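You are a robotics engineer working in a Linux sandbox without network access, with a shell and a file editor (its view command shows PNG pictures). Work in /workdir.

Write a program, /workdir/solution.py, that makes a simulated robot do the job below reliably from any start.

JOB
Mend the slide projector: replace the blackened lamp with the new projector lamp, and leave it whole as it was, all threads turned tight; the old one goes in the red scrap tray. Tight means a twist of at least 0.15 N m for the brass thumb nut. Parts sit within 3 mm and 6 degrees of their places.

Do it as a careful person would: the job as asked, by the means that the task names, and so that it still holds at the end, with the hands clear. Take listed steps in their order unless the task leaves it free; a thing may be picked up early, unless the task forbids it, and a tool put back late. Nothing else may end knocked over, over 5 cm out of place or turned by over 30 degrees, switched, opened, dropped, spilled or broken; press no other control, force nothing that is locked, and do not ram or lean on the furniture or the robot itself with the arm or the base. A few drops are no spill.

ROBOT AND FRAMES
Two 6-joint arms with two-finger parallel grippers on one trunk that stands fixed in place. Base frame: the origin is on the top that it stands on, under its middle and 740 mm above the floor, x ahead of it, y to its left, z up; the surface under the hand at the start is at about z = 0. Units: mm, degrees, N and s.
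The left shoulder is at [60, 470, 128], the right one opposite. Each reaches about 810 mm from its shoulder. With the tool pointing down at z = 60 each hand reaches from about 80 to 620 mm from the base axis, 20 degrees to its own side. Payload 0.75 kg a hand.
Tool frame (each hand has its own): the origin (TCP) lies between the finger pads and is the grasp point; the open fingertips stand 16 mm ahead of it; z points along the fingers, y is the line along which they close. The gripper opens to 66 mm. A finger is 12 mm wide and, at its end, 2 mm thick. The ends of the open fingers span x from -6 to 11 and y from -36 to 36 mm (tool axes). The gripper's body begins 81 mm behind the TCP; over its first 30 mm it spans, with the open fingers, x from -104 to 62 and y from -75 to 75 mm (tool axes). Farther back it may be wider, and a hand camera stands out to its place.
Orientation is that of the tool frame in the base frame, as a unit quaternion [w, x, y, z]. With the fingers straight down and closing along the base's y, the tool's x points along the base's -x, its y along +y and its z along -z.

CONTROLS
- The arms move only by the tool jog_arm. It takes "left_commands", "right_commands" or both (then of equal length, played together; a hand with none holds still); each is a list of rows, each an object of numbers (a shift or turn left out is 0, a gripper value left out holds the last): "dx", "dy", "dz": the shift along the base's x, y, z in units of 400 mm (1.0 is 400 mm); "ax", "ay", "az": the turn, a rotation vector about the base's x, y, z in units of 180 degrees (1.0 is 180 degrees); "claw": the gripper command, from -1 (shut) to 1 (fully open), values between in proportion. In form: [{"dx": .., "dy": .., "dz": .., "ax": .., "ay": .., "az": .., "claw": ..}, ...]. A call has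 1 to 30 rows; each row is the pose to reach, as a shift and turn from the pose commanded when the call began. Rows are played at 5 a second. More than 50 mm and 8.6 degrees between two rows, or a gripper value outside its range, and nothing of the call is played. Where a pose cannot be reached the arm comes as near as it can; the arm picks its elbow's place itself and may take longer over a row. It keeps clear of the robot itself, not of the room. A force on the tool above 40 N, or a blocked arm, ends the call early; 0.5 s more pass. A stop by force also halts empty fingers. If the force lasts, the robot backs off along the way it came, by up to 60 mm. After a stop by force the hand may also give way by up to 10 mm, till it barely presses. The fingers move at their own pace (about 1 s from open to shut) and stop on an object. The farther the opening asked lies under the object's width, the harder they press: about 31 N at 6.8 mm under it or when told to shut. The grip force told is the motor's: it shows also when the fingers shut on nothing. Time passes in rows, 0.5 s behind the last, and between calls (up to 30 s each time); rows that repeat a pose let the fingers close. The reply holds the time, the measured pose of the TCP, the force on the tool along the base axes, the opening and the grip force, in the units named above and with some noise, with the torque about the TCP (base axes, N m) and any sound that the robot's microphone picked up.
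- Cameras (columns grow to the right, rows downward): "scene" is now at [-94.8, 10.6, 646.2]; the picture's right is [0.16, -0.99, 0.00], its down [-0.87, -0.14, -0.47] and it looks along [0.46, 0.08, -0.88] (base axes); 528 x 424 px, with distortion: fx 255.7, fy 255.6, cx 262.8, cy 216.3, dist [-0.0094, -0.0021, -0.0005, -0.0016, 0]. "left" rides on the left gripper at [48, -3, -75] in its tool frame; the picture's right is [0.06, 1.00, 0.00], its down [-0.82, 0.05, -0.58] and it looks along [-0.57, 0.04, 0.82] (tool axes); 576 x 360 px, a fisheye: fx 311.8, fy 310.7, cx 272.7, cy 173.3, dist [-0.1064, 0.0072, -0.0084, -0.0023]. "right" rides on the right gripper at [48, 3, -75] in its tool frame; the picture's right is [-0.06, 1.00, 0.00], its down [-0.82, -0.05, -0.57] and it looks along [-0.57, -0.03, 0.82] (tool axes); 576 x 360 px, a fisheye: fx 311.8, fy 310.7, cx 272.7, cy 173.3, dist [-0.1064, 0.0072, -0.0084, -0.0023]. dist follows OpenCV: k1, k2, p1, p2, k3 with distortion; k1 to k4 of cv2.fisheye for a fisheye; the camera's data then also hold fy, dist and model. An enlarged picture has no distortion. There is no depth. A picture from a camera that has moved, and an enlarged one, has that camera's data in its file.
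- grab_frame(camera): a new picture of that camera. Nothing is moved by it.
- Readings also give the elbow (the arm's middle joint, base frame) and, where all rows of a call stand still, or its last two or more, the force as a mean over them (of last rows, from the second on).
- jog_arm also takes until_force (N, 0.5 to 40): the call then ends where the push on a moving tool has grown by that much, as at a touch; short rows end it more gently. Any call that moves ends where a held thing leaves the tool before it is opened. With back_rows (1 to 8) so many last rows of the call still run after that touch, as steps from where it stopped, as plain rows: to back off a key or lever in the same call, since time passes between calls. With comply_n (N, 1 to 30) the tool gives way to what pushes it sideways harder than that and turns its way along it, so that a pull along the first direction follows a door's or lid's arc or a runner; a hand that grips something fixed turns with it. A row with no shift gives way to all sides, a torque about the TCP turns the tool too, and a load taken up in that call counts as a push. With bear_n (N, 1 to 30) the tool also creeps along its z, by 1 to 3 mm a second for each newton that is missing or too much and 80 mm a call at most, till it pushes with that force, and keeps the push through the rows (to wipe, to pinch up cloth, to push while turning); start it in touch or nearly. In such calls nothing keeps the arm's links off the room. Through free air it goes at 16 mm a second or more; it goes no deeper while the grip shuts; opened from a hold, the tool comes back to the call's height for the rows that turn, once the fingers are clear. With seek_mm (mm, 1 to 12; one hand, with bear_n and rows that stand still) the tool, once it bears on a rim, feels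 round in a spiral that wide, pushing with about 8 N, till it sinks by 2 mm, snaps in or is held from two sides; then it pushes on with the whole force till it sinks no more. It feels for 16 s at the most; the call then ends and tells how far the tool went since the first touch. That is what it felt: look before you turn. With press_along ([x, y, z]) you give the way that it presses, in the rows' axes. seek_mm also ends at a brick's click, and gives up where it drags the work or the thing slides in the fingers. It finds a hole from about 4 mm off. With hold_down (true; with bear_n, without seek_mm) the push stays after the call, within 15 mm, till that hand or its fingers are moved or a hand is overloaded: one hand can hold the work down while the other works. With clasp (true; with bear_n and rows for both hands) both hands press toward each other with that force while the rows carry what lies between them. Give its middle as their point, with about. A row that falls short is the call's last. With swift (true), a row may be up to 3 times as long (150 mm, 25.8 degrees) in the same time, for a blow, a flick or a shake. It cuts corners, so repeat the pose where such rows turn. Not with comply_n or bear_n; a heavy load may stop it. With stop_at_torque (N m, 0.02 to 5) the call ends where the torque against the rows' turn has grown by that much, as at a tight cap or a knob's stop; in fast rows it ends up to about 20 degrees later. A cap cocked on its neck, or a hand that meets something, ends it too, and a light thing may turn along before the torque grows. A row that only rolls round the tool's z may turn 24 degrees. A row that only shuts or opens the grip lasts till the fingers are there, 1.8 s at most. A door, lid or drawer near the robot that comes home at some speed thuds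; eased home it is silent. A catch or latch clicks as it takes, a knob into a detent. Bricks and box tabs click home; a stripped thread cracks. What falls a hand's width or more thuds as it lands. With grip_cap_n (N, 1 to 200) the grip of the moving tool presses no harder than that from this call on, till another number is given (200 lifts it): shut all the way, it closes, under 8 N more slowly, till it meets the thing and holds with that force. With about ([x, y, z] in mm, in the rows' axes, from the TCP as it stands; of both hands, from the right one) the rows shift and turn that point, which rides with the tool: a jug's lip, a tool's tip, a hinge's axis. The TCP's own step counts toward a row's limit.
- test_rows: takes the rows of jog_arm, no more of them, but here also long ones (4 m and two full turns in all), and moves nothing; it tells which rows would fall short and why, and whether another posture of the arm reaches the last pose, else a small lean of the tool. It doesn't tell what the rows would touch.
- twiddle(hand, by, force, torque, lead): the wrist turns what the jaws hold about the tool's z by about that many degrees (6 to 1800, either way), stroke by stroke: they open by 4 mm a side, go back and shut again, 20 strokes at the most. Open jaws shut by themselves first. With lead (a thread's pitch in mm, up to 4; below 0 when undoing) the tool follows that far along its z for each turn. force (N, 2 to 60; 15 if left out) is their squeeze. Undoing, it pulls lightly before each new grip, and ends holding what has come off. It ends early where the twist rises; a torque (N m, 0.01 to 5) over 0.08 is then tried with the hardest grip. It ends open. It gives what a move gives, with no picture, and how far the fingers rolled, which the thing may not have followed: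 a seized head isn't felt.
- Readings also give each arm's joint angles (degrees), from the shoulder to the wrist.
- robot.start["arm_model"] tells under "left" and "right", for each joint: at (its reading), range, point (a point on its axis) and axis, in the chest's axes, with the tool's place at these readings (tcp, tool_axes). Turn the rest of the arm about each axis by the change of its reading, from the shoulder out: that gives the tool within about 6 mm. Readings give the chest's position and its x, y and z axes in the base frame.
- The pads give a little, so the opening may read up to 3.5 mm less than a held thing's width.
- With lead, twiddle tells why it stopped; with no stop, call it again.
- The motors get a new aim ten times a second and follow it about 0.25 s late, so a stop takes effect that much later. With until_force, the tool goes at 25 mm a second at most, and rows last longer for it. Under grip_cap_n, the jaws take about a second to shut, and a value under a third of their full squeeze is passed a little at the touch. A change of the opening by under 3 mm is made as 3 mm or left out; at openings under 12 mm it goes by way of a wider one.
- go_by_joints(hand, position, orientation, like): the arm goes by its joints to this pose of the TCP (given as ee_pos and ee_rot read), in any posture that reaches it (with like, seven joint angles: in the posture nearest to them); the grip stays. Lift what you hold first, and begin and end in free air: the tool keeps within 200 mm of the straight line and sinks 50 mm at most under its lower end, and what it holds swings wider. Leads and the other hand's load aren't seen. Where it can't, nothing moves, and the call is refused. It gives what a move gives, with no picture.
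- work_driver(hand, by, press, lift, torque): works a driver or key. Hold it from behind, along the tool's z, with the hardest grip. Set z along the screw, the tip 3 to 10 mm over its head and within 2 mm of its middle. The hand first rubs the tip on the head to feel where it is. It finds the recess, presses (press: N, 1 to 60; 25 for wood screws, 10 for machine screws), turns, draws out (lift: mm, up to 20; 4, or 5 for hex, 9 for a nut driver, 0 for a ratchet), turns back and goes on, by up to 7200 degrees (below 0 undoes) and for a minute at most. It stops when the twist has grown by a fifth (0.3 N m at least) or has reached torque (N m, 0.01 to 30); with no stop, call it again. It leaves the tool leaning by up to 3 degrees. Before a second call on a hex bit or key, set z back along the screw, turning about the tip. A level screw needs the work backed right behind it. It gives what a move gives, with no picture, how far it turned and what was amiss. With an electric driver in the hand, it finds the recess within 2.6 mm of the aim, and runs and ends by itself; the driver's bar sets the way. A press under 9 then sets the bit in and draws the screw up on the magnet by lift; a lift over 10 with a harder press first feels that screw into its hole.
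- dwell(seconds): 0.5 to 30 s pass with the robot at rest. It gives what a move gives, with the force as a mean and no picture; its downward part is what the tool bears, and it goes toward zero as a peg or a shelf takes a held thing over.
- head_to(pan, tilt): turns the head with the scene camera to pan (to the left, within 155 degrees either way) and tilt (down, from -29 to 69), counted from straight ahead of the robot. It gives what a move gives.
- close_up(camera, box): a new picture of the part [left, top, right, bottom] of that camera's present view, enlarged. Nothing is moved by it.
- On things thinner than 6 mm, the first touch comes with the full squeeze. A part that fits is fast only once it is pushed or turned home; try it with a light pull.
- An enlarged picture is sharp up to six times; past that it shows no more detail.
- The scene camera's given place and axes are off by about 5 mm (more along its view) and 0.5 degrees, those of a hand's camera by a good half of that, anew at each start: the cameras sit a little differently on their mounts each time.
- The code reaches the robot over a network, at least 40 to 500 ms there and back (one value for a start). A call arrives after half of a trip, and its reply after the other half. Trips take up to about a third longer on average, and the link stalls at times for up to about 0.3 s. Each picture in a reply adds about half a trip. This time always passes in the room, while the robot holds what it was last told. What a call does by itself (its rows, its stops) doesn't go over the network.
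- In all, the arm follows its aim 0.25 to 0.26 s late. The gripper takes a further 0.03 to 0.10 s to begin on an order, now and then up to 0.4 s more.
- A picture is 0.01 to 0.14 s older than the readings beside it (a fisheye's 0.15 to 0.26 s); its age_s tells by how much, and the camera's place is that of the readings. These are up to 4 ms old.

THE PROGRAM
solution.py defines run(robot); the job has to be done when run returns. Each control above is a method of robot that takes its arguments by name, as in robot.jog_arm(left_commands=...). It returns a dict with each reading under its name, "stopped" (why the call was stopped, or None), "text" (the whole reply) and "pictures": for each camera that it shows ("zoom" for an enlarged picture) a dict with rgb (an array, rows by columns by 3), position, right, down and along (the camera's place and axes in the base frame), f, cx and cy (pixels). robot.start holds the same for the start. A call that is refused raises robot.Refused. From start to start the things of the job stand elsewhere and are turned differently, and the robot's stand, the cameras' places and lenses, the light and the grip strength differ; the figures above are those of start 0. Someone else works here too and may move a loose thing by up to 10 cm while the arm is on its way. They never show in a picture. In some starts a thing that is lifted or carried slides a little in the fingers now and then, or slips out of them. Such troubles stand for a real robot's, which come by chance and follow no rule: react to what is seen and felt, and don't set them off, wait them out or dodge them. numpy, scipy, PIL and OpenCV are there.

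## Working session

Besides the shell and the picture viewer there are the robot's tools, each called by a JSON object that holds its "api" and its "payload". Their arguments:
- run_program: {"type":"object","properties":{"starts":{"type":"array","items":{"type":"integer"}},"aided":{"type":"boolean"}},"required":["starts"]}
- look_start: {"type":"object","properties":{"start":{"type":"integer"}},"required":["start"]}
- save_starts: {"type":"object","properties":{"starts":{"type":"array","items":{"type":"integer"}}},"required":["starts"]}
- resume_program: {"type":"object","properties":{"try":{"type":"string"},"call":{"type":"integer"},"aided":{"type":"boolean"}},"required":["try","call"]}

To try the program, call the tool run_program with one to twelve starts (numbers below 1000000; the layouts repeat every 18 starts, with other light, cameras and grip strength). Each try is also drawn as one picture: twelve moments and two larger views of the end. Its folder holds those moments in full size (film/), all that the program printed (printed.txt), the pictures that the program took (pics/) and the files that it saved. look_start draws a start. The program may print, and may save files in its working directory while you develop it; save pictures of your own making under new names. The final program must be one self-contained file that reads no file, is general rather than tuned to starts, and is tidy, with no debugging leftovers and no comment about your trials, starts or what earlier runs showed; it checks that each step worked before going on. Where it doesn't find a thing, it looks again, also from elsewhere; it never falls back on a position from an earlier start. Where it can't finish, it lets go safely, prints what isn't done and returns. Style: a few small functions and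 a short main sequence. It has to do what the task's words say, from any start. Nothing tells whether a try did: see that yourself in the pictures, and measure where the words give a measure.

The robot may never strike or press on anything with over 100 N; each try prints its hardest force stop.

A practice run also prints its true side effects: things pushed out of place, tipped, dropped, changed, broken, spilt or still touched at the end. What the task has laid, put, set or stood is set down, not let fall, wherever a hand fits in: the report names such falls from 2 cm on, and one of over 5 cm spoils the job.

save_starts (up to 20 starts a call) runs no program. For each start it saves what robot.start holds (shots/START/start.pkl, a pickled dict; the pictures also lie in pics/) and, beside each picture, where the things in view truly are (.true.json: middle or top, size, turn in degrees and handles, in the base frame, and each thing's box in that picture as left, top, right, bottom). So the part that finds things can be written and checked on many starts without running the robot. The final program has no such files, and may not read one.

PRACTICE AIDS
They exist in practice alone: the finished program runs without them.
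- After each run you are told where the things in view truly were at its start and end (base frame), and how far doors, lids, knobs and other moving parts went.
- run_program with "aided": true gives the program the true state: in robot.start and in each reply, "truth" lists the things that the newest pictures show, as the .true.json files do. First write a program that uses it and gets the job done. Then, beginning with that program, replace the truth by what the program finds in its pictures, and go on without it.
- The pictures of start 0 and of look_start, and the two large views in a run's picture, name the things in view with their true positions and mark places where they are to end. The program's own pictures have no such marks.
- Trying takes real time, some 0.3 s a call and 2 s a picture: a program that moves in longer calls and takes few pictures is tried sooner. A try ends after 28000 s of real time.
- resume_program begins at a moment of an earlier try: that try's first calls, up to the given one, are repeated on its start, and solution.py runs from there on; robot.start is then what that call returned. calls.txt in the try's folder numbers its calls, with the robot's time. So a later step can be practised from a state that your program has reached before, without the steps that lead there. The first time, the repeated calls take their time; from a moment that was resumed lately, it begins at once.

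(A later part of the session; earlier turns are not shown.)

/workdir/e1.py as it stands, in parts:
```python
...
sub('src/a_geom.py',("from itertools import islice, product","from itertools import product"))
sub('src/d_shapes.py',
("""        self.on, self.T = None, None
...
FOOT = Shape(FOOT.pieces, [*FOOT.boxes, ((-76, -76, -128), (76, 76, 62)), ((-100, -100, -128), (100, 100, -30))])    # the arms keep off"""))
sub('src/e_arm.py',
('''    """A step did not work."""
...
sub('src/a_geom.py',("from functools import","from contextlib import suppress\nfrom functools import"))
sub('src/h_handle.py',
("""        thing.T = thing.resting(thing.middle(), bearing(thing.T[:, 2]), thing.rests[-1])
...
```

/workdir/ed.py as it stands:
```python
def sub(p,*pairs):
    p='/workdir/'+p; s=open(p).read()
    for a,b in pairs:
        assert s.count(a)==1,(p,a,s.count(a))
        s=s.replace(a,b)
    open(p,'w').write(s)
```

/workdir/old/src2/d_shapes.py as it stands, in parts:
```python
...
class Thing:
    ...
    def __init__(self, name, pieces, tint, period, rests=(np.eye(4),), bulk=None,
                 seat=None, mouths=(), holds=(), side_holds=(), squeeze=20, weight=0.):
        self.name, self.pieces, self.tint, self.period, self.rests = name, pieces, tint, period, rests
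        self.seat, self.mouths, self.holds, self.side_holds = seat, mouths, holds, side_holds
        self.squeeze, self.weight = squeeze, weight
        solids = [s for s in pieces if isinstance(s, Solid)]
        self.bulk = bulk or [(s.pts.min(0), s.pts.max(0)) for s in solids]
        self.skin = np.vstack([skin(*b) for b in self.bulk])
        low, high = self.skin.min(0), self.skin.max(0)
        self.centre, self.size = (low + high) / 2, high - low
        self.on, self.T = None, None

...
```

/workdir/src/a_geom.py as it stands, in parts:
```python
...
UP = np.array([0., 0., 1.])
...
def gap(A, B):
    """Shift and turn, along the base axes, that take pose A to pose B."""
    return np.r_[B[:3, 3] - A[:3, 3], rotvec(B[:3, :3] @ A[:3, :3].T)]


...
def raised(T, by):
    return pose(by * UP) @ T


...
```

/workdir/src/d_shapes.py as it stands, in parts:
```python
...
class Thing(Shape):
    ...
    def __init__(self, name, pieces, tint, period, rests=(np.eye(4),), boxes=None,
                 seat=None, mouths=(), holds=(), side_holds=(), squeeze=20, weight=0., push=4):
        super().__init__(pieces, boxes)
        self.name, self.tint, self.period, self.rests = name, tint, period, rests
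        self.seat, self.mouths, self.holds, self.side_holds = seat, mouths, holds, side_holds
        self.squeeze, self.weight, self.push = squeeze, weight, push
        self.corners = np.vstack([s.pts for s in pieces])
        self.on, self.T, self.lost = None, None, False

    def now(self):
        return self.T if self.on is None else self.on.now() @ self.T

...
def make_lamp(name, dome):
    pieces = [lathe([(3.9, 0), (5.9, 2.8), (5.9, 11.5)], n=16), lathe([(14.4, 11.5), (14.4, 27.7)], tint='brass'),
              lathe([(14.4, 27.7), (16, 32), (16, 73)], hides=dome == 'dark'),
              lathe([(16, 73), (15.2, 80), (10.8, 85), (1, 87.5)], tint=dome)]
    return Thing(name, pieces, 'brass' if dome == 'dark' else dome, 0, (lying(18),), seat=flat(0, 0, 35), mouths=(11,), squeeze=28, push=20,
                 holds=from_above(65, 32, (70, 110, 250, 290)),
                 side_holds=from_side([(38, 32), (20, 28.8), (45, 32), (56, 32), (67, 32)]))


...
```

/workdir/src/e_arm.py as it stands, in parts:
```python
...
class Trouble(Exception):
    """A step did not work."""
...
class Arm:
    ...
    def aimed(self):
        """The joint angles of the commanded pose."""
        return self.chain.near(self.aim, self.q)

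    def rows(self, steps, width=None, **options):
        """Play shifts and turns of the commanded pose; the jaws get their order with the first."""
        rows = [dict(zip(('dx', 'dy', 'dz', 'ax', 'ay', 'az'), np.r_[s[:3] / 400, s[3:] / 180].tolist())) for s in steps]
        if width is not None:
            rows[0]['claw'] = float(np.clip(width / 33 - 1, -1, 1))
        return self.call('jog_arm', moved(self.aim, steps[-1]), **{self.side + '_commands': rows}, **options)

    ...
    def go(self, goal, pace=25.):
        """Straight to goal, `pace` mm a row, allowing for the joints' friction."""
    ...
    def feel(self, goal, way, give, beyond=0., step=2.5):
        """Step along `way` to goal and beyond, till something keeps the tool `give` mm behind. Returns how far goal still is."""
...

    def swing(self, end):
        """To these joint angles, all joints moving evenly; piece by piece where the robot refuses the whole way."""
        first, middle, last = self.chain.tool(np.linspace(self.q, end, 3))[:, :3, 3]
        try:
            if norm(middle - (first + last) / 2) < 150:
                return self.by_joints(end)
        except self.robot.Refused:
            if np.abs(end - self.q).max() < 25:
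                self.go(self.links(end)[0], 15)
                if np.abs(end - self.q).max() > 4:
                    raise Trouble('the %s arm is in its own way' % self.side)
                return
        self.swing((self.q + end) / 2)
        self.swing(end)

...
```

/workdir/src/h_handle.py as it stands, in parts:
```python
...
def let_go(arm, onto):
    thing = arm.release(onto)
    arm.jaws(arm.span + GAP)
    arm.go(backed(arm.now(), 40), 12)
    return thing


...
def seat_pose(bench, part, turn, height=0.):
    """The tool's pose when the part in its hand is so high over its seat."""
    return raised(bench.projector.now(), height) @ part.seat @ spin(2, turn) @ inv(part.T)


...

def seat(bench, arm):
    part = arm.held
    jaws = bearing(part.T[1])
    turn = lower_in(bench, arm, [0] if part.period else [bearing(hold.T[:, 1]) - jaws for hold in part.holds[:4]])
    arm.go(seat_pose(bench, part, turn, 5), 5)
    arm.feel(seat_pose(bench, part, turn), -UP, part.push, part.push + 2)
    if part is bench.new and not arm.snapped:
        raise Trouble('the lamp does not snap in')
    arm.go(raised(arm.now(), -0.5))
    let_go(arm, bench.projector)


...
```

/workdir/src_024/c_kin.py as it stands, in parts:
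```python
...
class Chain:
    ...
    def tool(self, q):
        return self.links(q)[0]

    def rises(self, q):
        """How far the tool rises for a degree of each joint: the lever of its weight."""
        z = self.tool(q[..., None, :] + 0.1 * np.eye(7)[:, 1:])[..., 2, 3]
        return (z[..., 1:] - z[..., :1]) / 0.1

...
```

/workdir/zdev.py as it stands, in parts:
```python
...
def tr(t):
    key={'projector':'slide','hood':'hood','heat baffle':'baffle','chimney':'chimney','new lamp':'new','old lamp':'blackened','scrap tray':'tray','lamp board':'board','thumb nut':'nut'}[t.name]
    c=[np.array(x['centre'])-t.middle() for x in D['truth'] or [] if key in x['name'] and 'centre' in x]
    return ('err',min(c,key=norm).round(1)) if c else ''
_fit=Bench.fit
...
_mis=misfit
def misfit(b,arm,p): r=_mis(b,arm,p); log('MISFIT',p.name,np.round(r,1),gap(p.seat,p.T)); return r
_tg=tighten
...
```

View /workdir/pics/a.png

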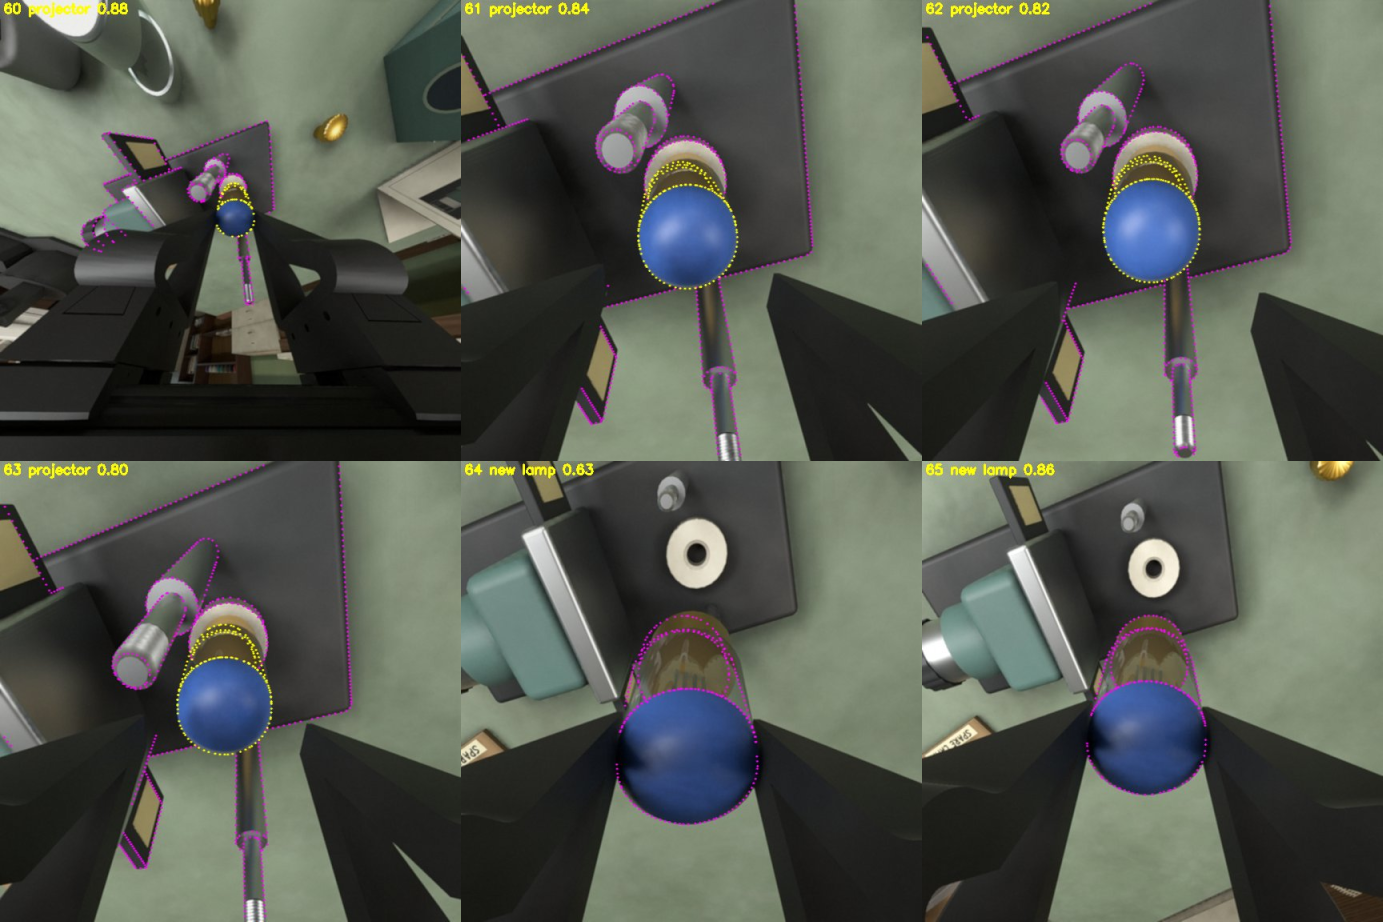

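```bash
cd /workdir && python3 - <<'E'
from ed import sub
sub('src/e_arm.py',("    def swing(self, end):",'''    def press(self, force):
        """Bear down by so many more newtons; each soft joint takes its share, so that the tool does not tilt."""
        give = -0.0143 * force * self.chain.rises(self.q)
        self.rows([gap(self.aim, self.chain.tool(self.aimed() + give))] * 2)

    def swing(self, end):'''))
sub('src/h_handle.py',("""    arm.feel(seat_pose(bench, part, turn), -UP, part.push, part.push + 2)
    if part is bench.new and not arm.snapped:
        raise Trouble('the lamp does not snap in')
    arm.go(raised(arm.now(), -0.5))
    let_go(arm, bench.projector)
""","""    arm.feel(seat_pose(bench, part, turn), -UP, 4, 6)
    if part is bench.new:
        snap_in(arm)
    arm.go(raised(arm.now(), -0.5))
    let_go(arm, bench.projector)
    if part is bench.new:
        part.T = part.seat
"""),
("def seat(bench, arm):","""def snap_in(arm):
    for _ in range(12):
        if arm.snapped:
            return
        arm.press(2.5)
    raise Trouble('the lamp does not snap in')


def seat(bench, arm):"""))
sub('src/d_shapes.py',(", weight=0., push=4):",", weight=0.):"),("self.squeeze, self.weight, self.push = squeeze, weight, push","self.squeeze, self.weight = squeeze, weight"),(" squeeze=28, push=20,"," squeeze=28,"))
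sub('zdev.py',("return ('err',min(c,key=norm).round(1)) if c else ''","return ('err',min(c,key=norm).round(1),'tilt',[x.get('tilt') for x in D['truth'] if key in x['name']]) if c else ''"),
("gap(p.seat,p.T)); return r","gap(p.seat,p.T),*tr(p)); return r"))
E
grep -B1 -A8 REFUSED runs/028_start2[46]/log.txt | cut -c19-170 | head -60; python3 mk.py raw=1 tries=4
```

```text
og.txt-   -> scrap tray [208.4 388.3  18.3] axis [-0.01 -0.01  1.  ] yaw 61 err [-5.4 -1.3 -3.3]
og.txt:REFUSED go_by_joints it found no way there; nothing moved swing<swing<put
og.txt-   from [  15.  -27.  133.   -1.   76. -136.] to [ 71.  -0.   0. 127. -31. 115. 161.]
og.txt:REFUSED go_by_joints it found no way there; nothing moved swing<swing<swing
og.txt-   from [  15.  -27.  133.   -1.   76. -136.] to [ 43. -14.   0. 129. -16.  96.  12.]
og.txt-365.2 l swing<swing<swing B[230.7 408.9 132.7] ln[-9.5 14. ] j6 -62 lag F[-2.6, 1.9, -1.8] Mz-0.12 w30.6/25.1  
og.txt-367.0 l swing<swing<swing B[212.7 401.2 134.5] ln[-10.6  29.7] j6 12 lag F[-1.6, 3.1, -3.1] Mz-0.04 w30.6/25.0  
og.txt:REFUSED go_by_joints it found no way there; nothing moved swing<swing<swing
og.txt-   from [ 43. -14. 130. -16.  95.  12.] to [ 71.  -0.   0. 127. -31. 114. 161.]
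og.txt-368.9 l swing<swing<swing B[201.5 390.7 145.8] ln[-3.6 43.8] j6 86 lag F[-1.6, 3.3, -0.7] Mz-0.05 w30.6/24.9  
og.txt-370.6 l swing<swing<swing B[193.1 368.  165.2] ln[ 9.8 51.4] j6 160 lag F[-0.9, 4.1, -0.6] Mz-0.03 w30.6/24.9  
og.txt-371.7 l swing<swing<put B[202.4 362.   95.9] ln[12.1 50.4] j6 161 lag F[0.3, -0.4, 2.1] Mz0.01 w30.6/24.6  
og.txt-  FIT45 l look<put<scrap 0.92 n249 0.0s  | old lamp 0.95 [ 0.6 -0.  -0.7 -0.1 -0.1  0. ]
og.txt-   -> old lamp [208.5 387.9  80.1] axis [-0.21 -0.89  0.41] yaw -5 inhand [ 0.8  2.1 58.1] [-0.01 -0.01 -1.  ] err [-4.5  3.1 -0.1]
og.txt-373.3 l go<put<scrap B[201.8 364.   63.9] ln[12.1 50.5] j6 163 lag[0.4 0.7 0.5 0.1] F[0.2, 0.0, 2.7] Mz-0.07 w30.6/25.1  
og.txt-374.4 l go<feel<put B[203.  364.4  61.1] ln[12.2 50.3] j6 164 lag[0.8 0.8 1.  0.3] F[0.1, -2.6, 0.4] Mz0.06 w30.6/24.7  

og.txt-394.2 l swing<swing<hand_over B[349.6 148.3 183.5] ln[ 27.8 -34.2] j6 1 lag F[1.1, 1.3, -3.5] Mz-0.03 w28.5/25.1  
og.txt:REFUSED go_by_joints it found no way there; nothing moved swing<swing<swing
og.txt-   from [  46.  -11.  125. -165.  -18.    1.] to [ 44.  -2.   0. 108. -48.  23.  46.]
og.txt:REFUSED go_by_joints it found no way there; nothing moved swing<swing<swing
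og.txt-   from [  46.  -11.  125. -165.  -18.    1.] to [  45.   -7.    0.  116. -106.    3.   24.]
og.txt-395.7 l swing<swing<swing B[376.5 118.2 231. ] ln[ 32.5 -39.8] j6 13 lag F[-4.0, 3.1, -1.0] Mz-0.14 w28.2/24.7  
og.txt-397.1 l swing<swing<swing B[414.8 119.8 263.1] ln[ 40.4 -36.3] j6 26 lag F[-4.3, 3.7, -0.9] Mz-0.05 w28.2/23.8  
og.txt:REFUSED go_by_joints it found no way there; nothing moved swing<swing<swing
og.txt-   from [  46.   -7.  117. -109.    3.   26.] to [ 45.  -2.   0. 108. -47.  23.  45.]
og.txt-398.6 l swing<swing<swing B[446.3 140.2 264.7] ln[ 46.2 -27.5] j6 35 lag F[-3.4, 2.6, -1.9] Mz-0.01 w28.2/24.7  
og.txt-399.9 l swing<swing<swing B[454.9 160.9 236.1] ln[ 45.2 -18.9] j6 46 lag F[-4.4, 4.5, -1.3] Mz-0.1 w28.2/24.4  
og.txt-403.9 l swing<swing<swing B[279.3  27.7 267.4] ln[-20.4 -47.4] j6 89 lag F[2.6, -2.5, -1.5] Mz-0.13 w28.2/24.1  
og.txt-  FIT50 l look<hand_over<fetch 0.89 n367 0.0s  | new lamp 0.95 [-0.  -0.1  0.4 -0.3  0.2  0.8]
og.txt-   -> new lamp [267.2   0.2 280.5] axis [-0.28 -0.64  0.71] yaw -113 inhand [ 2.6  0.1 23. ] [0.95 0.   0.33] err [-0.2 -1.2 -2.5]
og.txt-404.9 r jaws<grip<hand_over B[ 283.2 -473.3  350.5] ln[ 6.5 -3.2] j6 -0 lag[-0.3 -0.8  3.5 -0.2] F[-0.3, 0.6, 0.0] Mz0.0 w44.3/0.0  
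og.txt-407.0 r swing<swing<reach P[  4.7  65.6 356.1] ln[ 33.3 -23.8] j6 2 lag F[-1.2, -3.9, -2.7] Mz-0.01 w44.3/0.1  
```

```bash
cd /workdir && ls && wc -l src/*.py solution.py
```

```text
batool.py
dev.py
e1.py
e2.py
ed.py
exp_common.py
fake.py
fits.py
lg.sh
mk.py
mkexp.sh
mkres.py
mont.py
o1.txt
o2.txt
off.py
old
pics
runs
shots
solution.py
src
src_024
start0
t1.py
t10.py
t11.py
t12.py
t2.py
t3.py
t4.py
t5.py
t6.py
t7.py
t8.py
t9.py
x1.py
x2.py
x3.py
x4.py
x5.py
zdev.py
   142 src/a_geom.py
   321 src/b_fit.py
    59 src/c_kin.py
   181 src/d_shapes.py
   313 src/e_arm.py
   218 src/f_bench.py
   178 src/g_moves.py
   414 src/h_handle.py
   111 src/i_main.py
  2065 solution.py
  4002 total
```

```bash
cd /workdir && cat src/h_handle.py
```

```text
# ---------------------------------------------------------------- taking and putting

GAP = 14        # how much wider than a thing the jaws open
CLEAR = 186     # the height at which a part is clear of the projector's posts


def turned(holds, angles):
    """The holds on a round thing, turned about its axis."""
    return [Hold(spin(2, a) @ hold.T, hold.width) for hold in holds for a in angles]


def by_top(thing):
    """Whether a thing is held along its axis."""
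    return abs(thing.T[2, 2]) > 0.7


def square(thing):
    """Count a held round thing's turn anew, so that it is held as by the first of its holds."""
    if not thing.period:
        tool, hold = inv(thing.T), (thing.holds if by_top(thing) else thing.side_holds)[0].T
        axis = 1 if by_top(thing) else 2
        thing.T = thing.T @ spin(2, bearing(tool[:, axis]) - bearing(hold[:, axis]))


def best_hold(bench, arm, thing, holds, lift, at=None, other=None):
    """The first hold with room, and the postures at it and 26 and 60 mm before it."""
    def rate(hold):
        tool = (thing.now() if at is None else at) @ hold.T
        if arm.postures([tool, raised(tool, lift)]) is not None:
            return rate_path(bench, arm, [backed(tool, d) for d in (0, 26, 60)], hold.width + GAP, [thing], other)
    return choose(holds, rate, 'take the ' + thing.name, 0 if thing.on or thing.upright() else 4)


def holds_for(thing):
    """The ways to take a thing as it stands or lies."""
    if thing.upright():
        return turned(thing.holds, (0, 45, -45) if thing.on is None and not thing.period else (0,))
    return turned(thing.side_holds, bearing(-thing.now()[2]) + np.array([0, 10, -10]))


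def measure(bench, arm, thing, doubt):
    """Tells whether the hand's camera sees the thing about where it is thought to be."""
    if thing.on is bench.projector:
        bench.sight(arm, thing)
        return True
    if thing is bench.new and bench.board.T is not None and norm(bench.board.middle() - thing.middle()) < 90:
        bench.look(arm, bench.board, doubt)
    return bench.look(arm, thing, doubt) > SURE


def grip(bench, arm, thing, holds=None, lift=30):
    """Come up to a thing, looking at it on the way, and close the jaws on it."""
    far = 2
    for _ in range(6):
        hold, qs = best_hold(bench, arm, thing, holds or holds_for(thing), lift)
        before = thing.now()
        arm.jaws(hold.width + GAP)
        reach(bench, arm, backed(before @ hold.T, (0, 26, 60)[far]), qs[far])
        if not measure(bench, arm, thing, 7. if far == 2 else 2.):
            if thing.on is not None:
                raise Trouble('the %s is not to be seen' % thing.name)
            find(bench, thing, arm)
            far = 2
        elif far == 1 and norm(thing.middle() - apply(before, thing.centre)) < 5:
            break
        else:
            far = 1 if norm(thing.middle() - apply(before, thing.centre)) < 25 else 2
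    else:
        raise Trouble('the %s does not keep still' % thing.name)
    tool = thing.now() @ hold.T
    arm.settle(backed(tool, 26), 1.)
    if arm.feel(tool, tool[:3, 2], 4, step=9) > 3:
        raise Trouble('the fingers met something at the ' + thing.name)
    arm.settle(tool, 1., tries=2)
    arm.grasp(thing, hold.width)
    square(thing)


def pick(bench, arm, thing):
    lift = CLEAR - thing.seat[2, 3] if thing.on is bench.projector else 30
    grip(bench, arm, thing, lift=lift)
    lift_out(bench, arm, lift)


def lift_out(bench, arm, lift):
    tool = arm.now()
    arm.go(raised(tool, 9), 3)
    arm.settle(raised(tool, 9), 1., tries=3)
    arm.go(raised(tool, lift), 8)
    if arm.now()[2, 3] < tool[2, 3] + lift - 8:
        raise Trouble('the %s does not come free' % arm.held.name)
    bench.look(arm, arm.held, 1.)


def let_go(arm, onto):
    thing = arm.release(onto)
    arm.jaws(arm.span + GAP)
    arm.go(backed(arm.now(), 40), 12)
    return thing


def best_place(bench, arm, thing, in_hand, places):
    """The first place with room, and the postures at it and over it."""
    def rate(place):
        tool = place @ inv(in_hand)
        down = rate_path(bench, arm, [tool, raised(tool, 45)], skip=[thing], width=arm.span if arm.held else 32)
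        if down and down[0] > -4:
            away = rate_path(bench, arm, [tool, backed(tool, 60)], (arm.span if arm.held else 32) + GAP, [thing])
            return away and (min(down[0], away[0]), down[1])
    return choose(places, rate, 'put the %s down' % thing.name)


def put(bench, arm, places, beyond=16):
    """Set what the arm holds down at the first of the places that has room."""
    thing = arm.held
    place, qs = best_place(bench, arm, thing, thing.T, places)
    swing(bench, arm, qs[-1])
    bench.look(arm, thing, 1.)
    tool = place @ inv(thing.T)
    arm.go(raised(tool, 14), 10)
    arm.adapt()
    arm.feel(tool, -UP, 3, beyond)
    arm.go(raised(arm.now(), -0.5))
    let_go(arm, None)
    if not thing.upright():
        thing.T = thing.resting(thing.middle(), bearing(thing.T[:, 2]), thing.rests[-1])


def check(bench, arm, thing, doubt):
    """Measure a thing on the table; search for it if it is not about where it should be."""
    if bench.look(arm, thing, doubt) < SURE:
        find(bench, thing, arm)


def parking(bench, arm, near, others=()):
    """Poses for the held thing on the bare table, clear of everything, the nearest first; the others must reach them too."""
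    thing = arm.held
    rest = np.eye(4) if by_top(thing) else thing.rests[-1]
    cells = np.argwhere(bench.bare[::2, ::2] > np.sort(thing.size)[1] / 2 + 8) * 2 * CELL + CORNER
    out = np.array([np.linalg.norm(cells - a.chain.shoulder[:2], axis=1) for a in (arm, *others)])
    cost = np.linalg.norm(cells - near[:2], axis=1) + 3 * np.maximum(out.max(0) - 440, 0) + 3 * np.maximum(240 - out[0], 0)
    shapes = bench.obstacles(arm) + bench.reserved
    cost += 4 * np.maximum(np.sort(thing.size)[1] / 2 + 60 - bench.clearance(np.c_[cells, np.full(len(cells), 5)], shapes), 0)
    yaw = bearing(thing.now()[:, 1]) - 90 - bearing(thing.middle() - arm.chain.shoulder)
    for cell in cells[np.argsort(cost)][np.sort(cost) < 900]:
        for turn in (0, 45, -45, 90, -90, 135, -135, 180):
            place = thing.resting(cell, yaw + turn + bearing(cell - arm.chain.shoulder[:2]), rest)
            room = bench.clearance(apply(place, thing.skin), shapes).min()
            if room > 22:
                yield place
            elif room < 8:
                break


def park(bench, arm, shared=False):
    """Set the held thing down near the projector or, if shared, where both arms reach it."""
    thing = arm.held
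    put(bench, arm, parking(bench, arm, np.array([300, 0]), bench.arms) if shared else parking(bench, arm, bench.projector.now()[:3, 3]))
    check(bench, arm, thing, 4.)


def hand_over(bench, giver, holds):
    """Pass a round thing to the other arm; one of the two holds it by its top, the other by its side."""
    thing, taker = giver.held, bench.other(giver)
    top_turns, side_turns = np.array([0, 180, 90, -90, 45, -45, 135, -135]) - 70, (0, 25, -25)
    upper, turns, holds = (giver, top_turns, turned(holds, side_turns)) if by_top(thing) else (taker, side_turns, turned(holds, top_turns))

    def rate(at):
        for turn in turns:
            tool = at @ spin(2, turn) @ inv(thing.T)
            mine = rate_path(bench, giver, [backed(tool, 40), tool], other=[])
            if mine and mine[0] > 10:
                try:
                    hold, qs = best_hold(bench, taker, thing, holds, 0, at, giver.shapes(mine[1][-1]))
                except Trouble:
                    continue
                return bench.room(giver, mine[1], giver.span + GAP, [thing], taker.shapes(qs[0], hold.width)), mine[1]

    spots = [np.array(p, float) for p in product((260, 330, 190), (0, 70, -70), (290, 340))]
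    meetings = [flat(*p, bearing(upper.chain.shoulder - p)) @ spin(1, lean) @ pose(-50 * UP) for lean in (45, 30, 60) for p in spots]
    rest(bench, taker)
    at, qs = choose(meetings, rate, 'pass the %s on' % thing.name)
    swing(bench, giver, qs[-1])
    bench.look(giver, thing, 1.)
    thing.T = thing.T @ spin(2, bearing((inv(thing.now()) @ at)[:, 0]))
    grip(bench, taker, thing, holds, 0)
    giver.held = None
    giver.jaws(giver.span + GAP)
    giver.go(backed(giver.now(), 45), 12)
    rest(bench, giver)
    bench.look(taker, thing, 1.)


def can_take(bench, arm, thing):
    try:
        return best_hold(bench, arm, thing, holds_for(thing), 30, other=[])
    except Trouble:
        return None


def pick_up(bench, arm, thing):
    """Take a thing from the table: with this arm if it can, else with the other."""
    arm = arm if can_take(bench, arm, thing) else bench.other(arm)
    rest(bench, bench.other(arm))
    pick(bench, arm, thing)


def fetch(bench, thing):
    """Get a thing from the table into the main arm's hand, held by its top."""
    main, helper = bench.main, bench.other(bench.main)
    for _ in range(6):
        if thing.on is main and by_top(thing):
            return
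        if thing.on is helper and not by_top(thing) and apply(inv(thing.T), TIPS)[2] < 0.56 * thing.size[2]:
            hand_over(bench, helper, thing.holds[:1])
        elif thing.on is not None:
            park(bench, thing.on, shared=True)
        else:
            pick_up(bench, main if thing.upright() else helper, thing)
    raise Trouble('the %s does not get into the hand' % thing.name)


def tray_places(bench, lamp, in_hand, leans):
    """Poses of a lamp that touches the tray's floor, its top raised by one of these angles and the jaws level."""
    for lean, yaw, turn in product(leans, sorted(range(0, 360, 15), key=lambda a: abs(wrap(a, 180))), (90, 270)):
        T = spin(2, yaw) @ spin(1, 90 - lean) @ spin(2, turn - bearing(in_hand[1]))
        peg = -40 * unit(T[:3, 2] * (1, 1, 0))
        yield bench.tray.now() @ pose(peg + (3 - apply(T, lamp.corners)[:, 2].min()) * UP) @ T


LEANS = (25, 33, 41)


def reserve(bench):
    """Keep the room free that the hands will need at the tray and at the new lamp."""
    arm, in_hand, qs = bench.main, inv(bench.old.holds[0].T), []
    with suppress(Trouble):
        qs.append((arm, best_place(bench, arm, bench.old, in_hand, tray_places(bench, bench.old, in_hand, LEANS))[1]))
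    qs += [(arm, taken[1]) for arm in bench.arms for taken in [can_take(bench, arm, bench.new)] if taken]
    bench.reserved = [shape for arm, some in qs for q in some[::len(some) - 1] for shape in arm.shapes(q)[:4]]


def scrap(bench, arm):
    """Lay the held lamp in the tray, leaning if it is held by its top, and look where it comes to rest."""
    lamp, tray = arm.held, bench.tray
    rest(bench, bench.other(arm))
    peer(bench, arm, tray.middle(), 230)
    check(bench, arm, tray, 8.)
    put(bench, arm, tray_places(bench, lamp, lamp.T, LEANS if by_top(lamp) else (0,)), 6)
    peer(bench, arm, tray.middle(), 230)
    check(bench, arm, tray, 8.)
    check(bench, arm, lamp, 14.)


def in_tray(bench, thing):
    return thing.on is None and np.all(np.abs(apply(inv(bench.tray.now()), thing.middle())) < (55, 40, 40))


# ---------------------------------------------------------------- fitting parts

SEARCH = [(0, 0), (0, 0), (1.5, 0), (-1.5, 0), (0, 1.5), (0, -1.5)]


def seat_pose(bench, part, turn, height=0.):
    """The tool's pose when the part in its hand is so high over its seat."""
    return raised(bench.projector.now(), height) @ part.seat @ spin(2, turn) @ inv(part.T)


def lower_in(bench, arm, turns):
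    """Bring the held part over its seat, and down through all that it must fit. Returns its turn."""
    part = arm.held
    heights = np.linspace(0, CLEAR - part.seat[2, 3], 3)
    turn, qs = choose(turns, lambda a: rate_path(bench, arm, [seat_pose(bench, part, a, h) for h in heights], None, [part]),
                      'fit the ' + part.name)
    swing(bench, arm, qs[-1])
    for mouth in part.mouths:
        lead = apply(part.T, (0, 0, 0))
        for x, y in SEARCH:
            aim = lambda height: pose((x, y, 0)) @ seat_pose(bench, part, turn, height)
            arm.go(aim(mouth + 6), 6)
            arm.adapt()
            bench.sight(arm)
            arm.settle(aim(mouth + 3), 0.7, lead)
            if arm.feel(aim(mouth - 4), -UP, 3.5, 2, 3) < 1.5:
                break
        else:
            raise Trouble('the %s does not go in' % part.name)
    return turn


def snap_in(arm):
    for _ in range(12):
        if arm.snapped:
            return
        arm.press(2.5)
    raise Trouble('the lamp does not snap in')


def seat(bench, arm):
    part = arm.held
    jaws = bearing(part.T[1])
    turn = lower_in(bench, arm, [0] if part.period else [bearing(hold.T[:, 1]) - jaws for hold in part.holds[:4]])
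    arm.go(seat_pose(bench, part, turn, 5), 5)
    arm.feel(seat_pose(bench, part, turn), -UP, 4, 6)
    if part is bench.new:
        snap_in(arm)
    arm.go(raised(arm.now(), -0.5))
    let_go(arm, bench.projector)
    if part is bench.new:
        part.T = part.seat


def misfit(bench, arm, part):
    """By the camera: how far a part is off its seat, in mm and degrees."""
    bench.sight(arm, part)
    off = gap(part.seat, part.T)
    far = (apply(part.T, part.centre) - apply(part.seat, part.centre)) * (1, 1, 0.3 if part is bench.new else 1)
    return norm(far), norm(off[3:] * (1, 1, part.period > 0))


# ---------------------------------------------------------------- thumb nuts

NUT_GAP = 33        # the jaws' opening over a nut; the hood's handle is near
TIGHT = 0.15        # N m


def strokes(bench, arm, nut):
    """The ends of the widest turn that the wrist has room for over a nut, as turns of the nut's hold."""
    tool = bench.projector.now() @ nut.seat
    hold, q = choose(nut.holds, lambda h: (lambda q: None if q is None else (0, q))(arm.posture(tool @ h.T)), 'turn a nut')
    angles = np.arange(-160, 161, 10)
    rooms = bench.rooms(arm, [np.r_[q[:5], a] for a in angles], NUT_GAP, [nut, bench.hood])
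    label, _ = ndimage.label(rooms > np.clip(rooms.max() - 2, -5, 0))
    run = angles[label == 1 + np.argmax(np.bincount(label, minlength=2)[1:])]
    if len(run) < 7:
        raise Trouble('there is no room to turn a nut')
    return [Hold(hold.T @ spin(2, q[5] - a), hold.width) for a in run[[0, -1]]], float(run[-1] - run[0])


def onto_nut(bench, arm, nut, hold):
    arm.jaws(NUT_GAP)
    above = backed(nut.now() @ hold.T, 30)
    reach(bench, arm, above, arm.posture(above))
    bench.sight(arm, nut)
    nut.T = raised(nut.seat, max(nut.T[2, 3] - nut.seat[2, 3], 0))
    tool = nut.now() @ hold.T
    arm.settle(backed(tool, 22), 1.)
    if arm.feel(tool, -UP, 4, step=8) > 3:
        raise Trouble('the fingers met something at a nut')


def spin_nut(arm, nut, by, **options):
    """Shut the jaws on a nut and turn it, following its thread of 1 mm. Tells whether a twist stopped the turn."""
    start = arm.q[5]
    stopped = arm.roll(by, by / 360, 0, **options)
    if arm.width < 15:
        lose(nut)
    nut.T = raised(nut.seat, max(nut.T[2, 3] - nut.seat[2, 3] + (arm.q[5] - start) / 360, 0))
    return stopped


def unscrew(bench, arm, nut):
    (hold, _), sweep = strokes(bench, arm, nut)
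    onto_nut(bench, arm, nut, hold)
    for _ in range(int(14 * 360 / sweep)):
        arm.settle(nut.now() @ hold.T, 1., (0, 0, 0), 3)
        spin_nut(arm, nut, -sweep, grip_cap_n=nut.squeeze)
        if nut.T[2, 3] > nut.seat[2, 3] + 6:
            tool, aim = arm.now(), arm.aim
            arm.go(raised(tool, 4))
            if arm.now()[2, 3] > tool[2, 3] + 2:
                nut.T = raised(nut.T, arm.now()[2, 3] - tool[2, 3])
                arm.grasp(nut, hold.width)
                square(nut)
                return lift_out(bench, arm, 25)
            arm.rows([gap(arm.aim, aim)])
        arm.roll(sweep, 0, NUT_GAP)
    raise Trouble('a thumb nut does not come off')


def screw_on(bench, arm, nut):
    (_, hold), sweep = strokes(bench, arm, nut)
    if nut.on is arm:
        turn = lower_in(bench, arm, [bearing(hold.T[:, 1]) - bearing(nut.T[1])])
        arm.feel(seat_pose(bench, nut, turn), -UP, 2, 0, 1.5)
        arm.release(bench.projector)
    else:
        onto_nut(bench, arm, nut, hold)
    start = arm.q[5]
    for _ in range(int(16 * 360 / sweep)):
        stopped = spin_nut(arm, nut, sweep, grip_cap_n=12, stop_at_torque=0.06)
        arm.roll(arm.q[5] - start, 0, NUT_GAP)
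        arm.settle(nut.now() @ hold.T, 1., (0, 0, 0), 3)
        if stopped and tighten(arm, min(sweep, 90)) > TIGHT + 0.03:
            return arm.go(backed(arm.now(), 35), 12)
        if stopped:
            arm.roll(arm.q[5] - start, 0, NUT_GAP)
    raise Trouble('a thumb nut does not get tight')


def tighten(arm, most, step=5):
    """With the hardest grip, turn on till the nut is well tight. Returns its twist, less the wrist's own friction."""
    idle = np.mean([arm.twist(step) for _ in range(3)])
    arm.jaws(0, grip_cap_n=200)
    arm.jaws(0)
    felt = [0, 0]
    for _ in range(int(most / step) - 3):
        felt.append(arm.twist(step) - idle)
        if np.mean(felt[-3:]) > 1.6 * TIGHT:
            break
    arm.jaws(NUT_GAP)
    return np.convolve(felt, np.ones(3) / 3).max()
```

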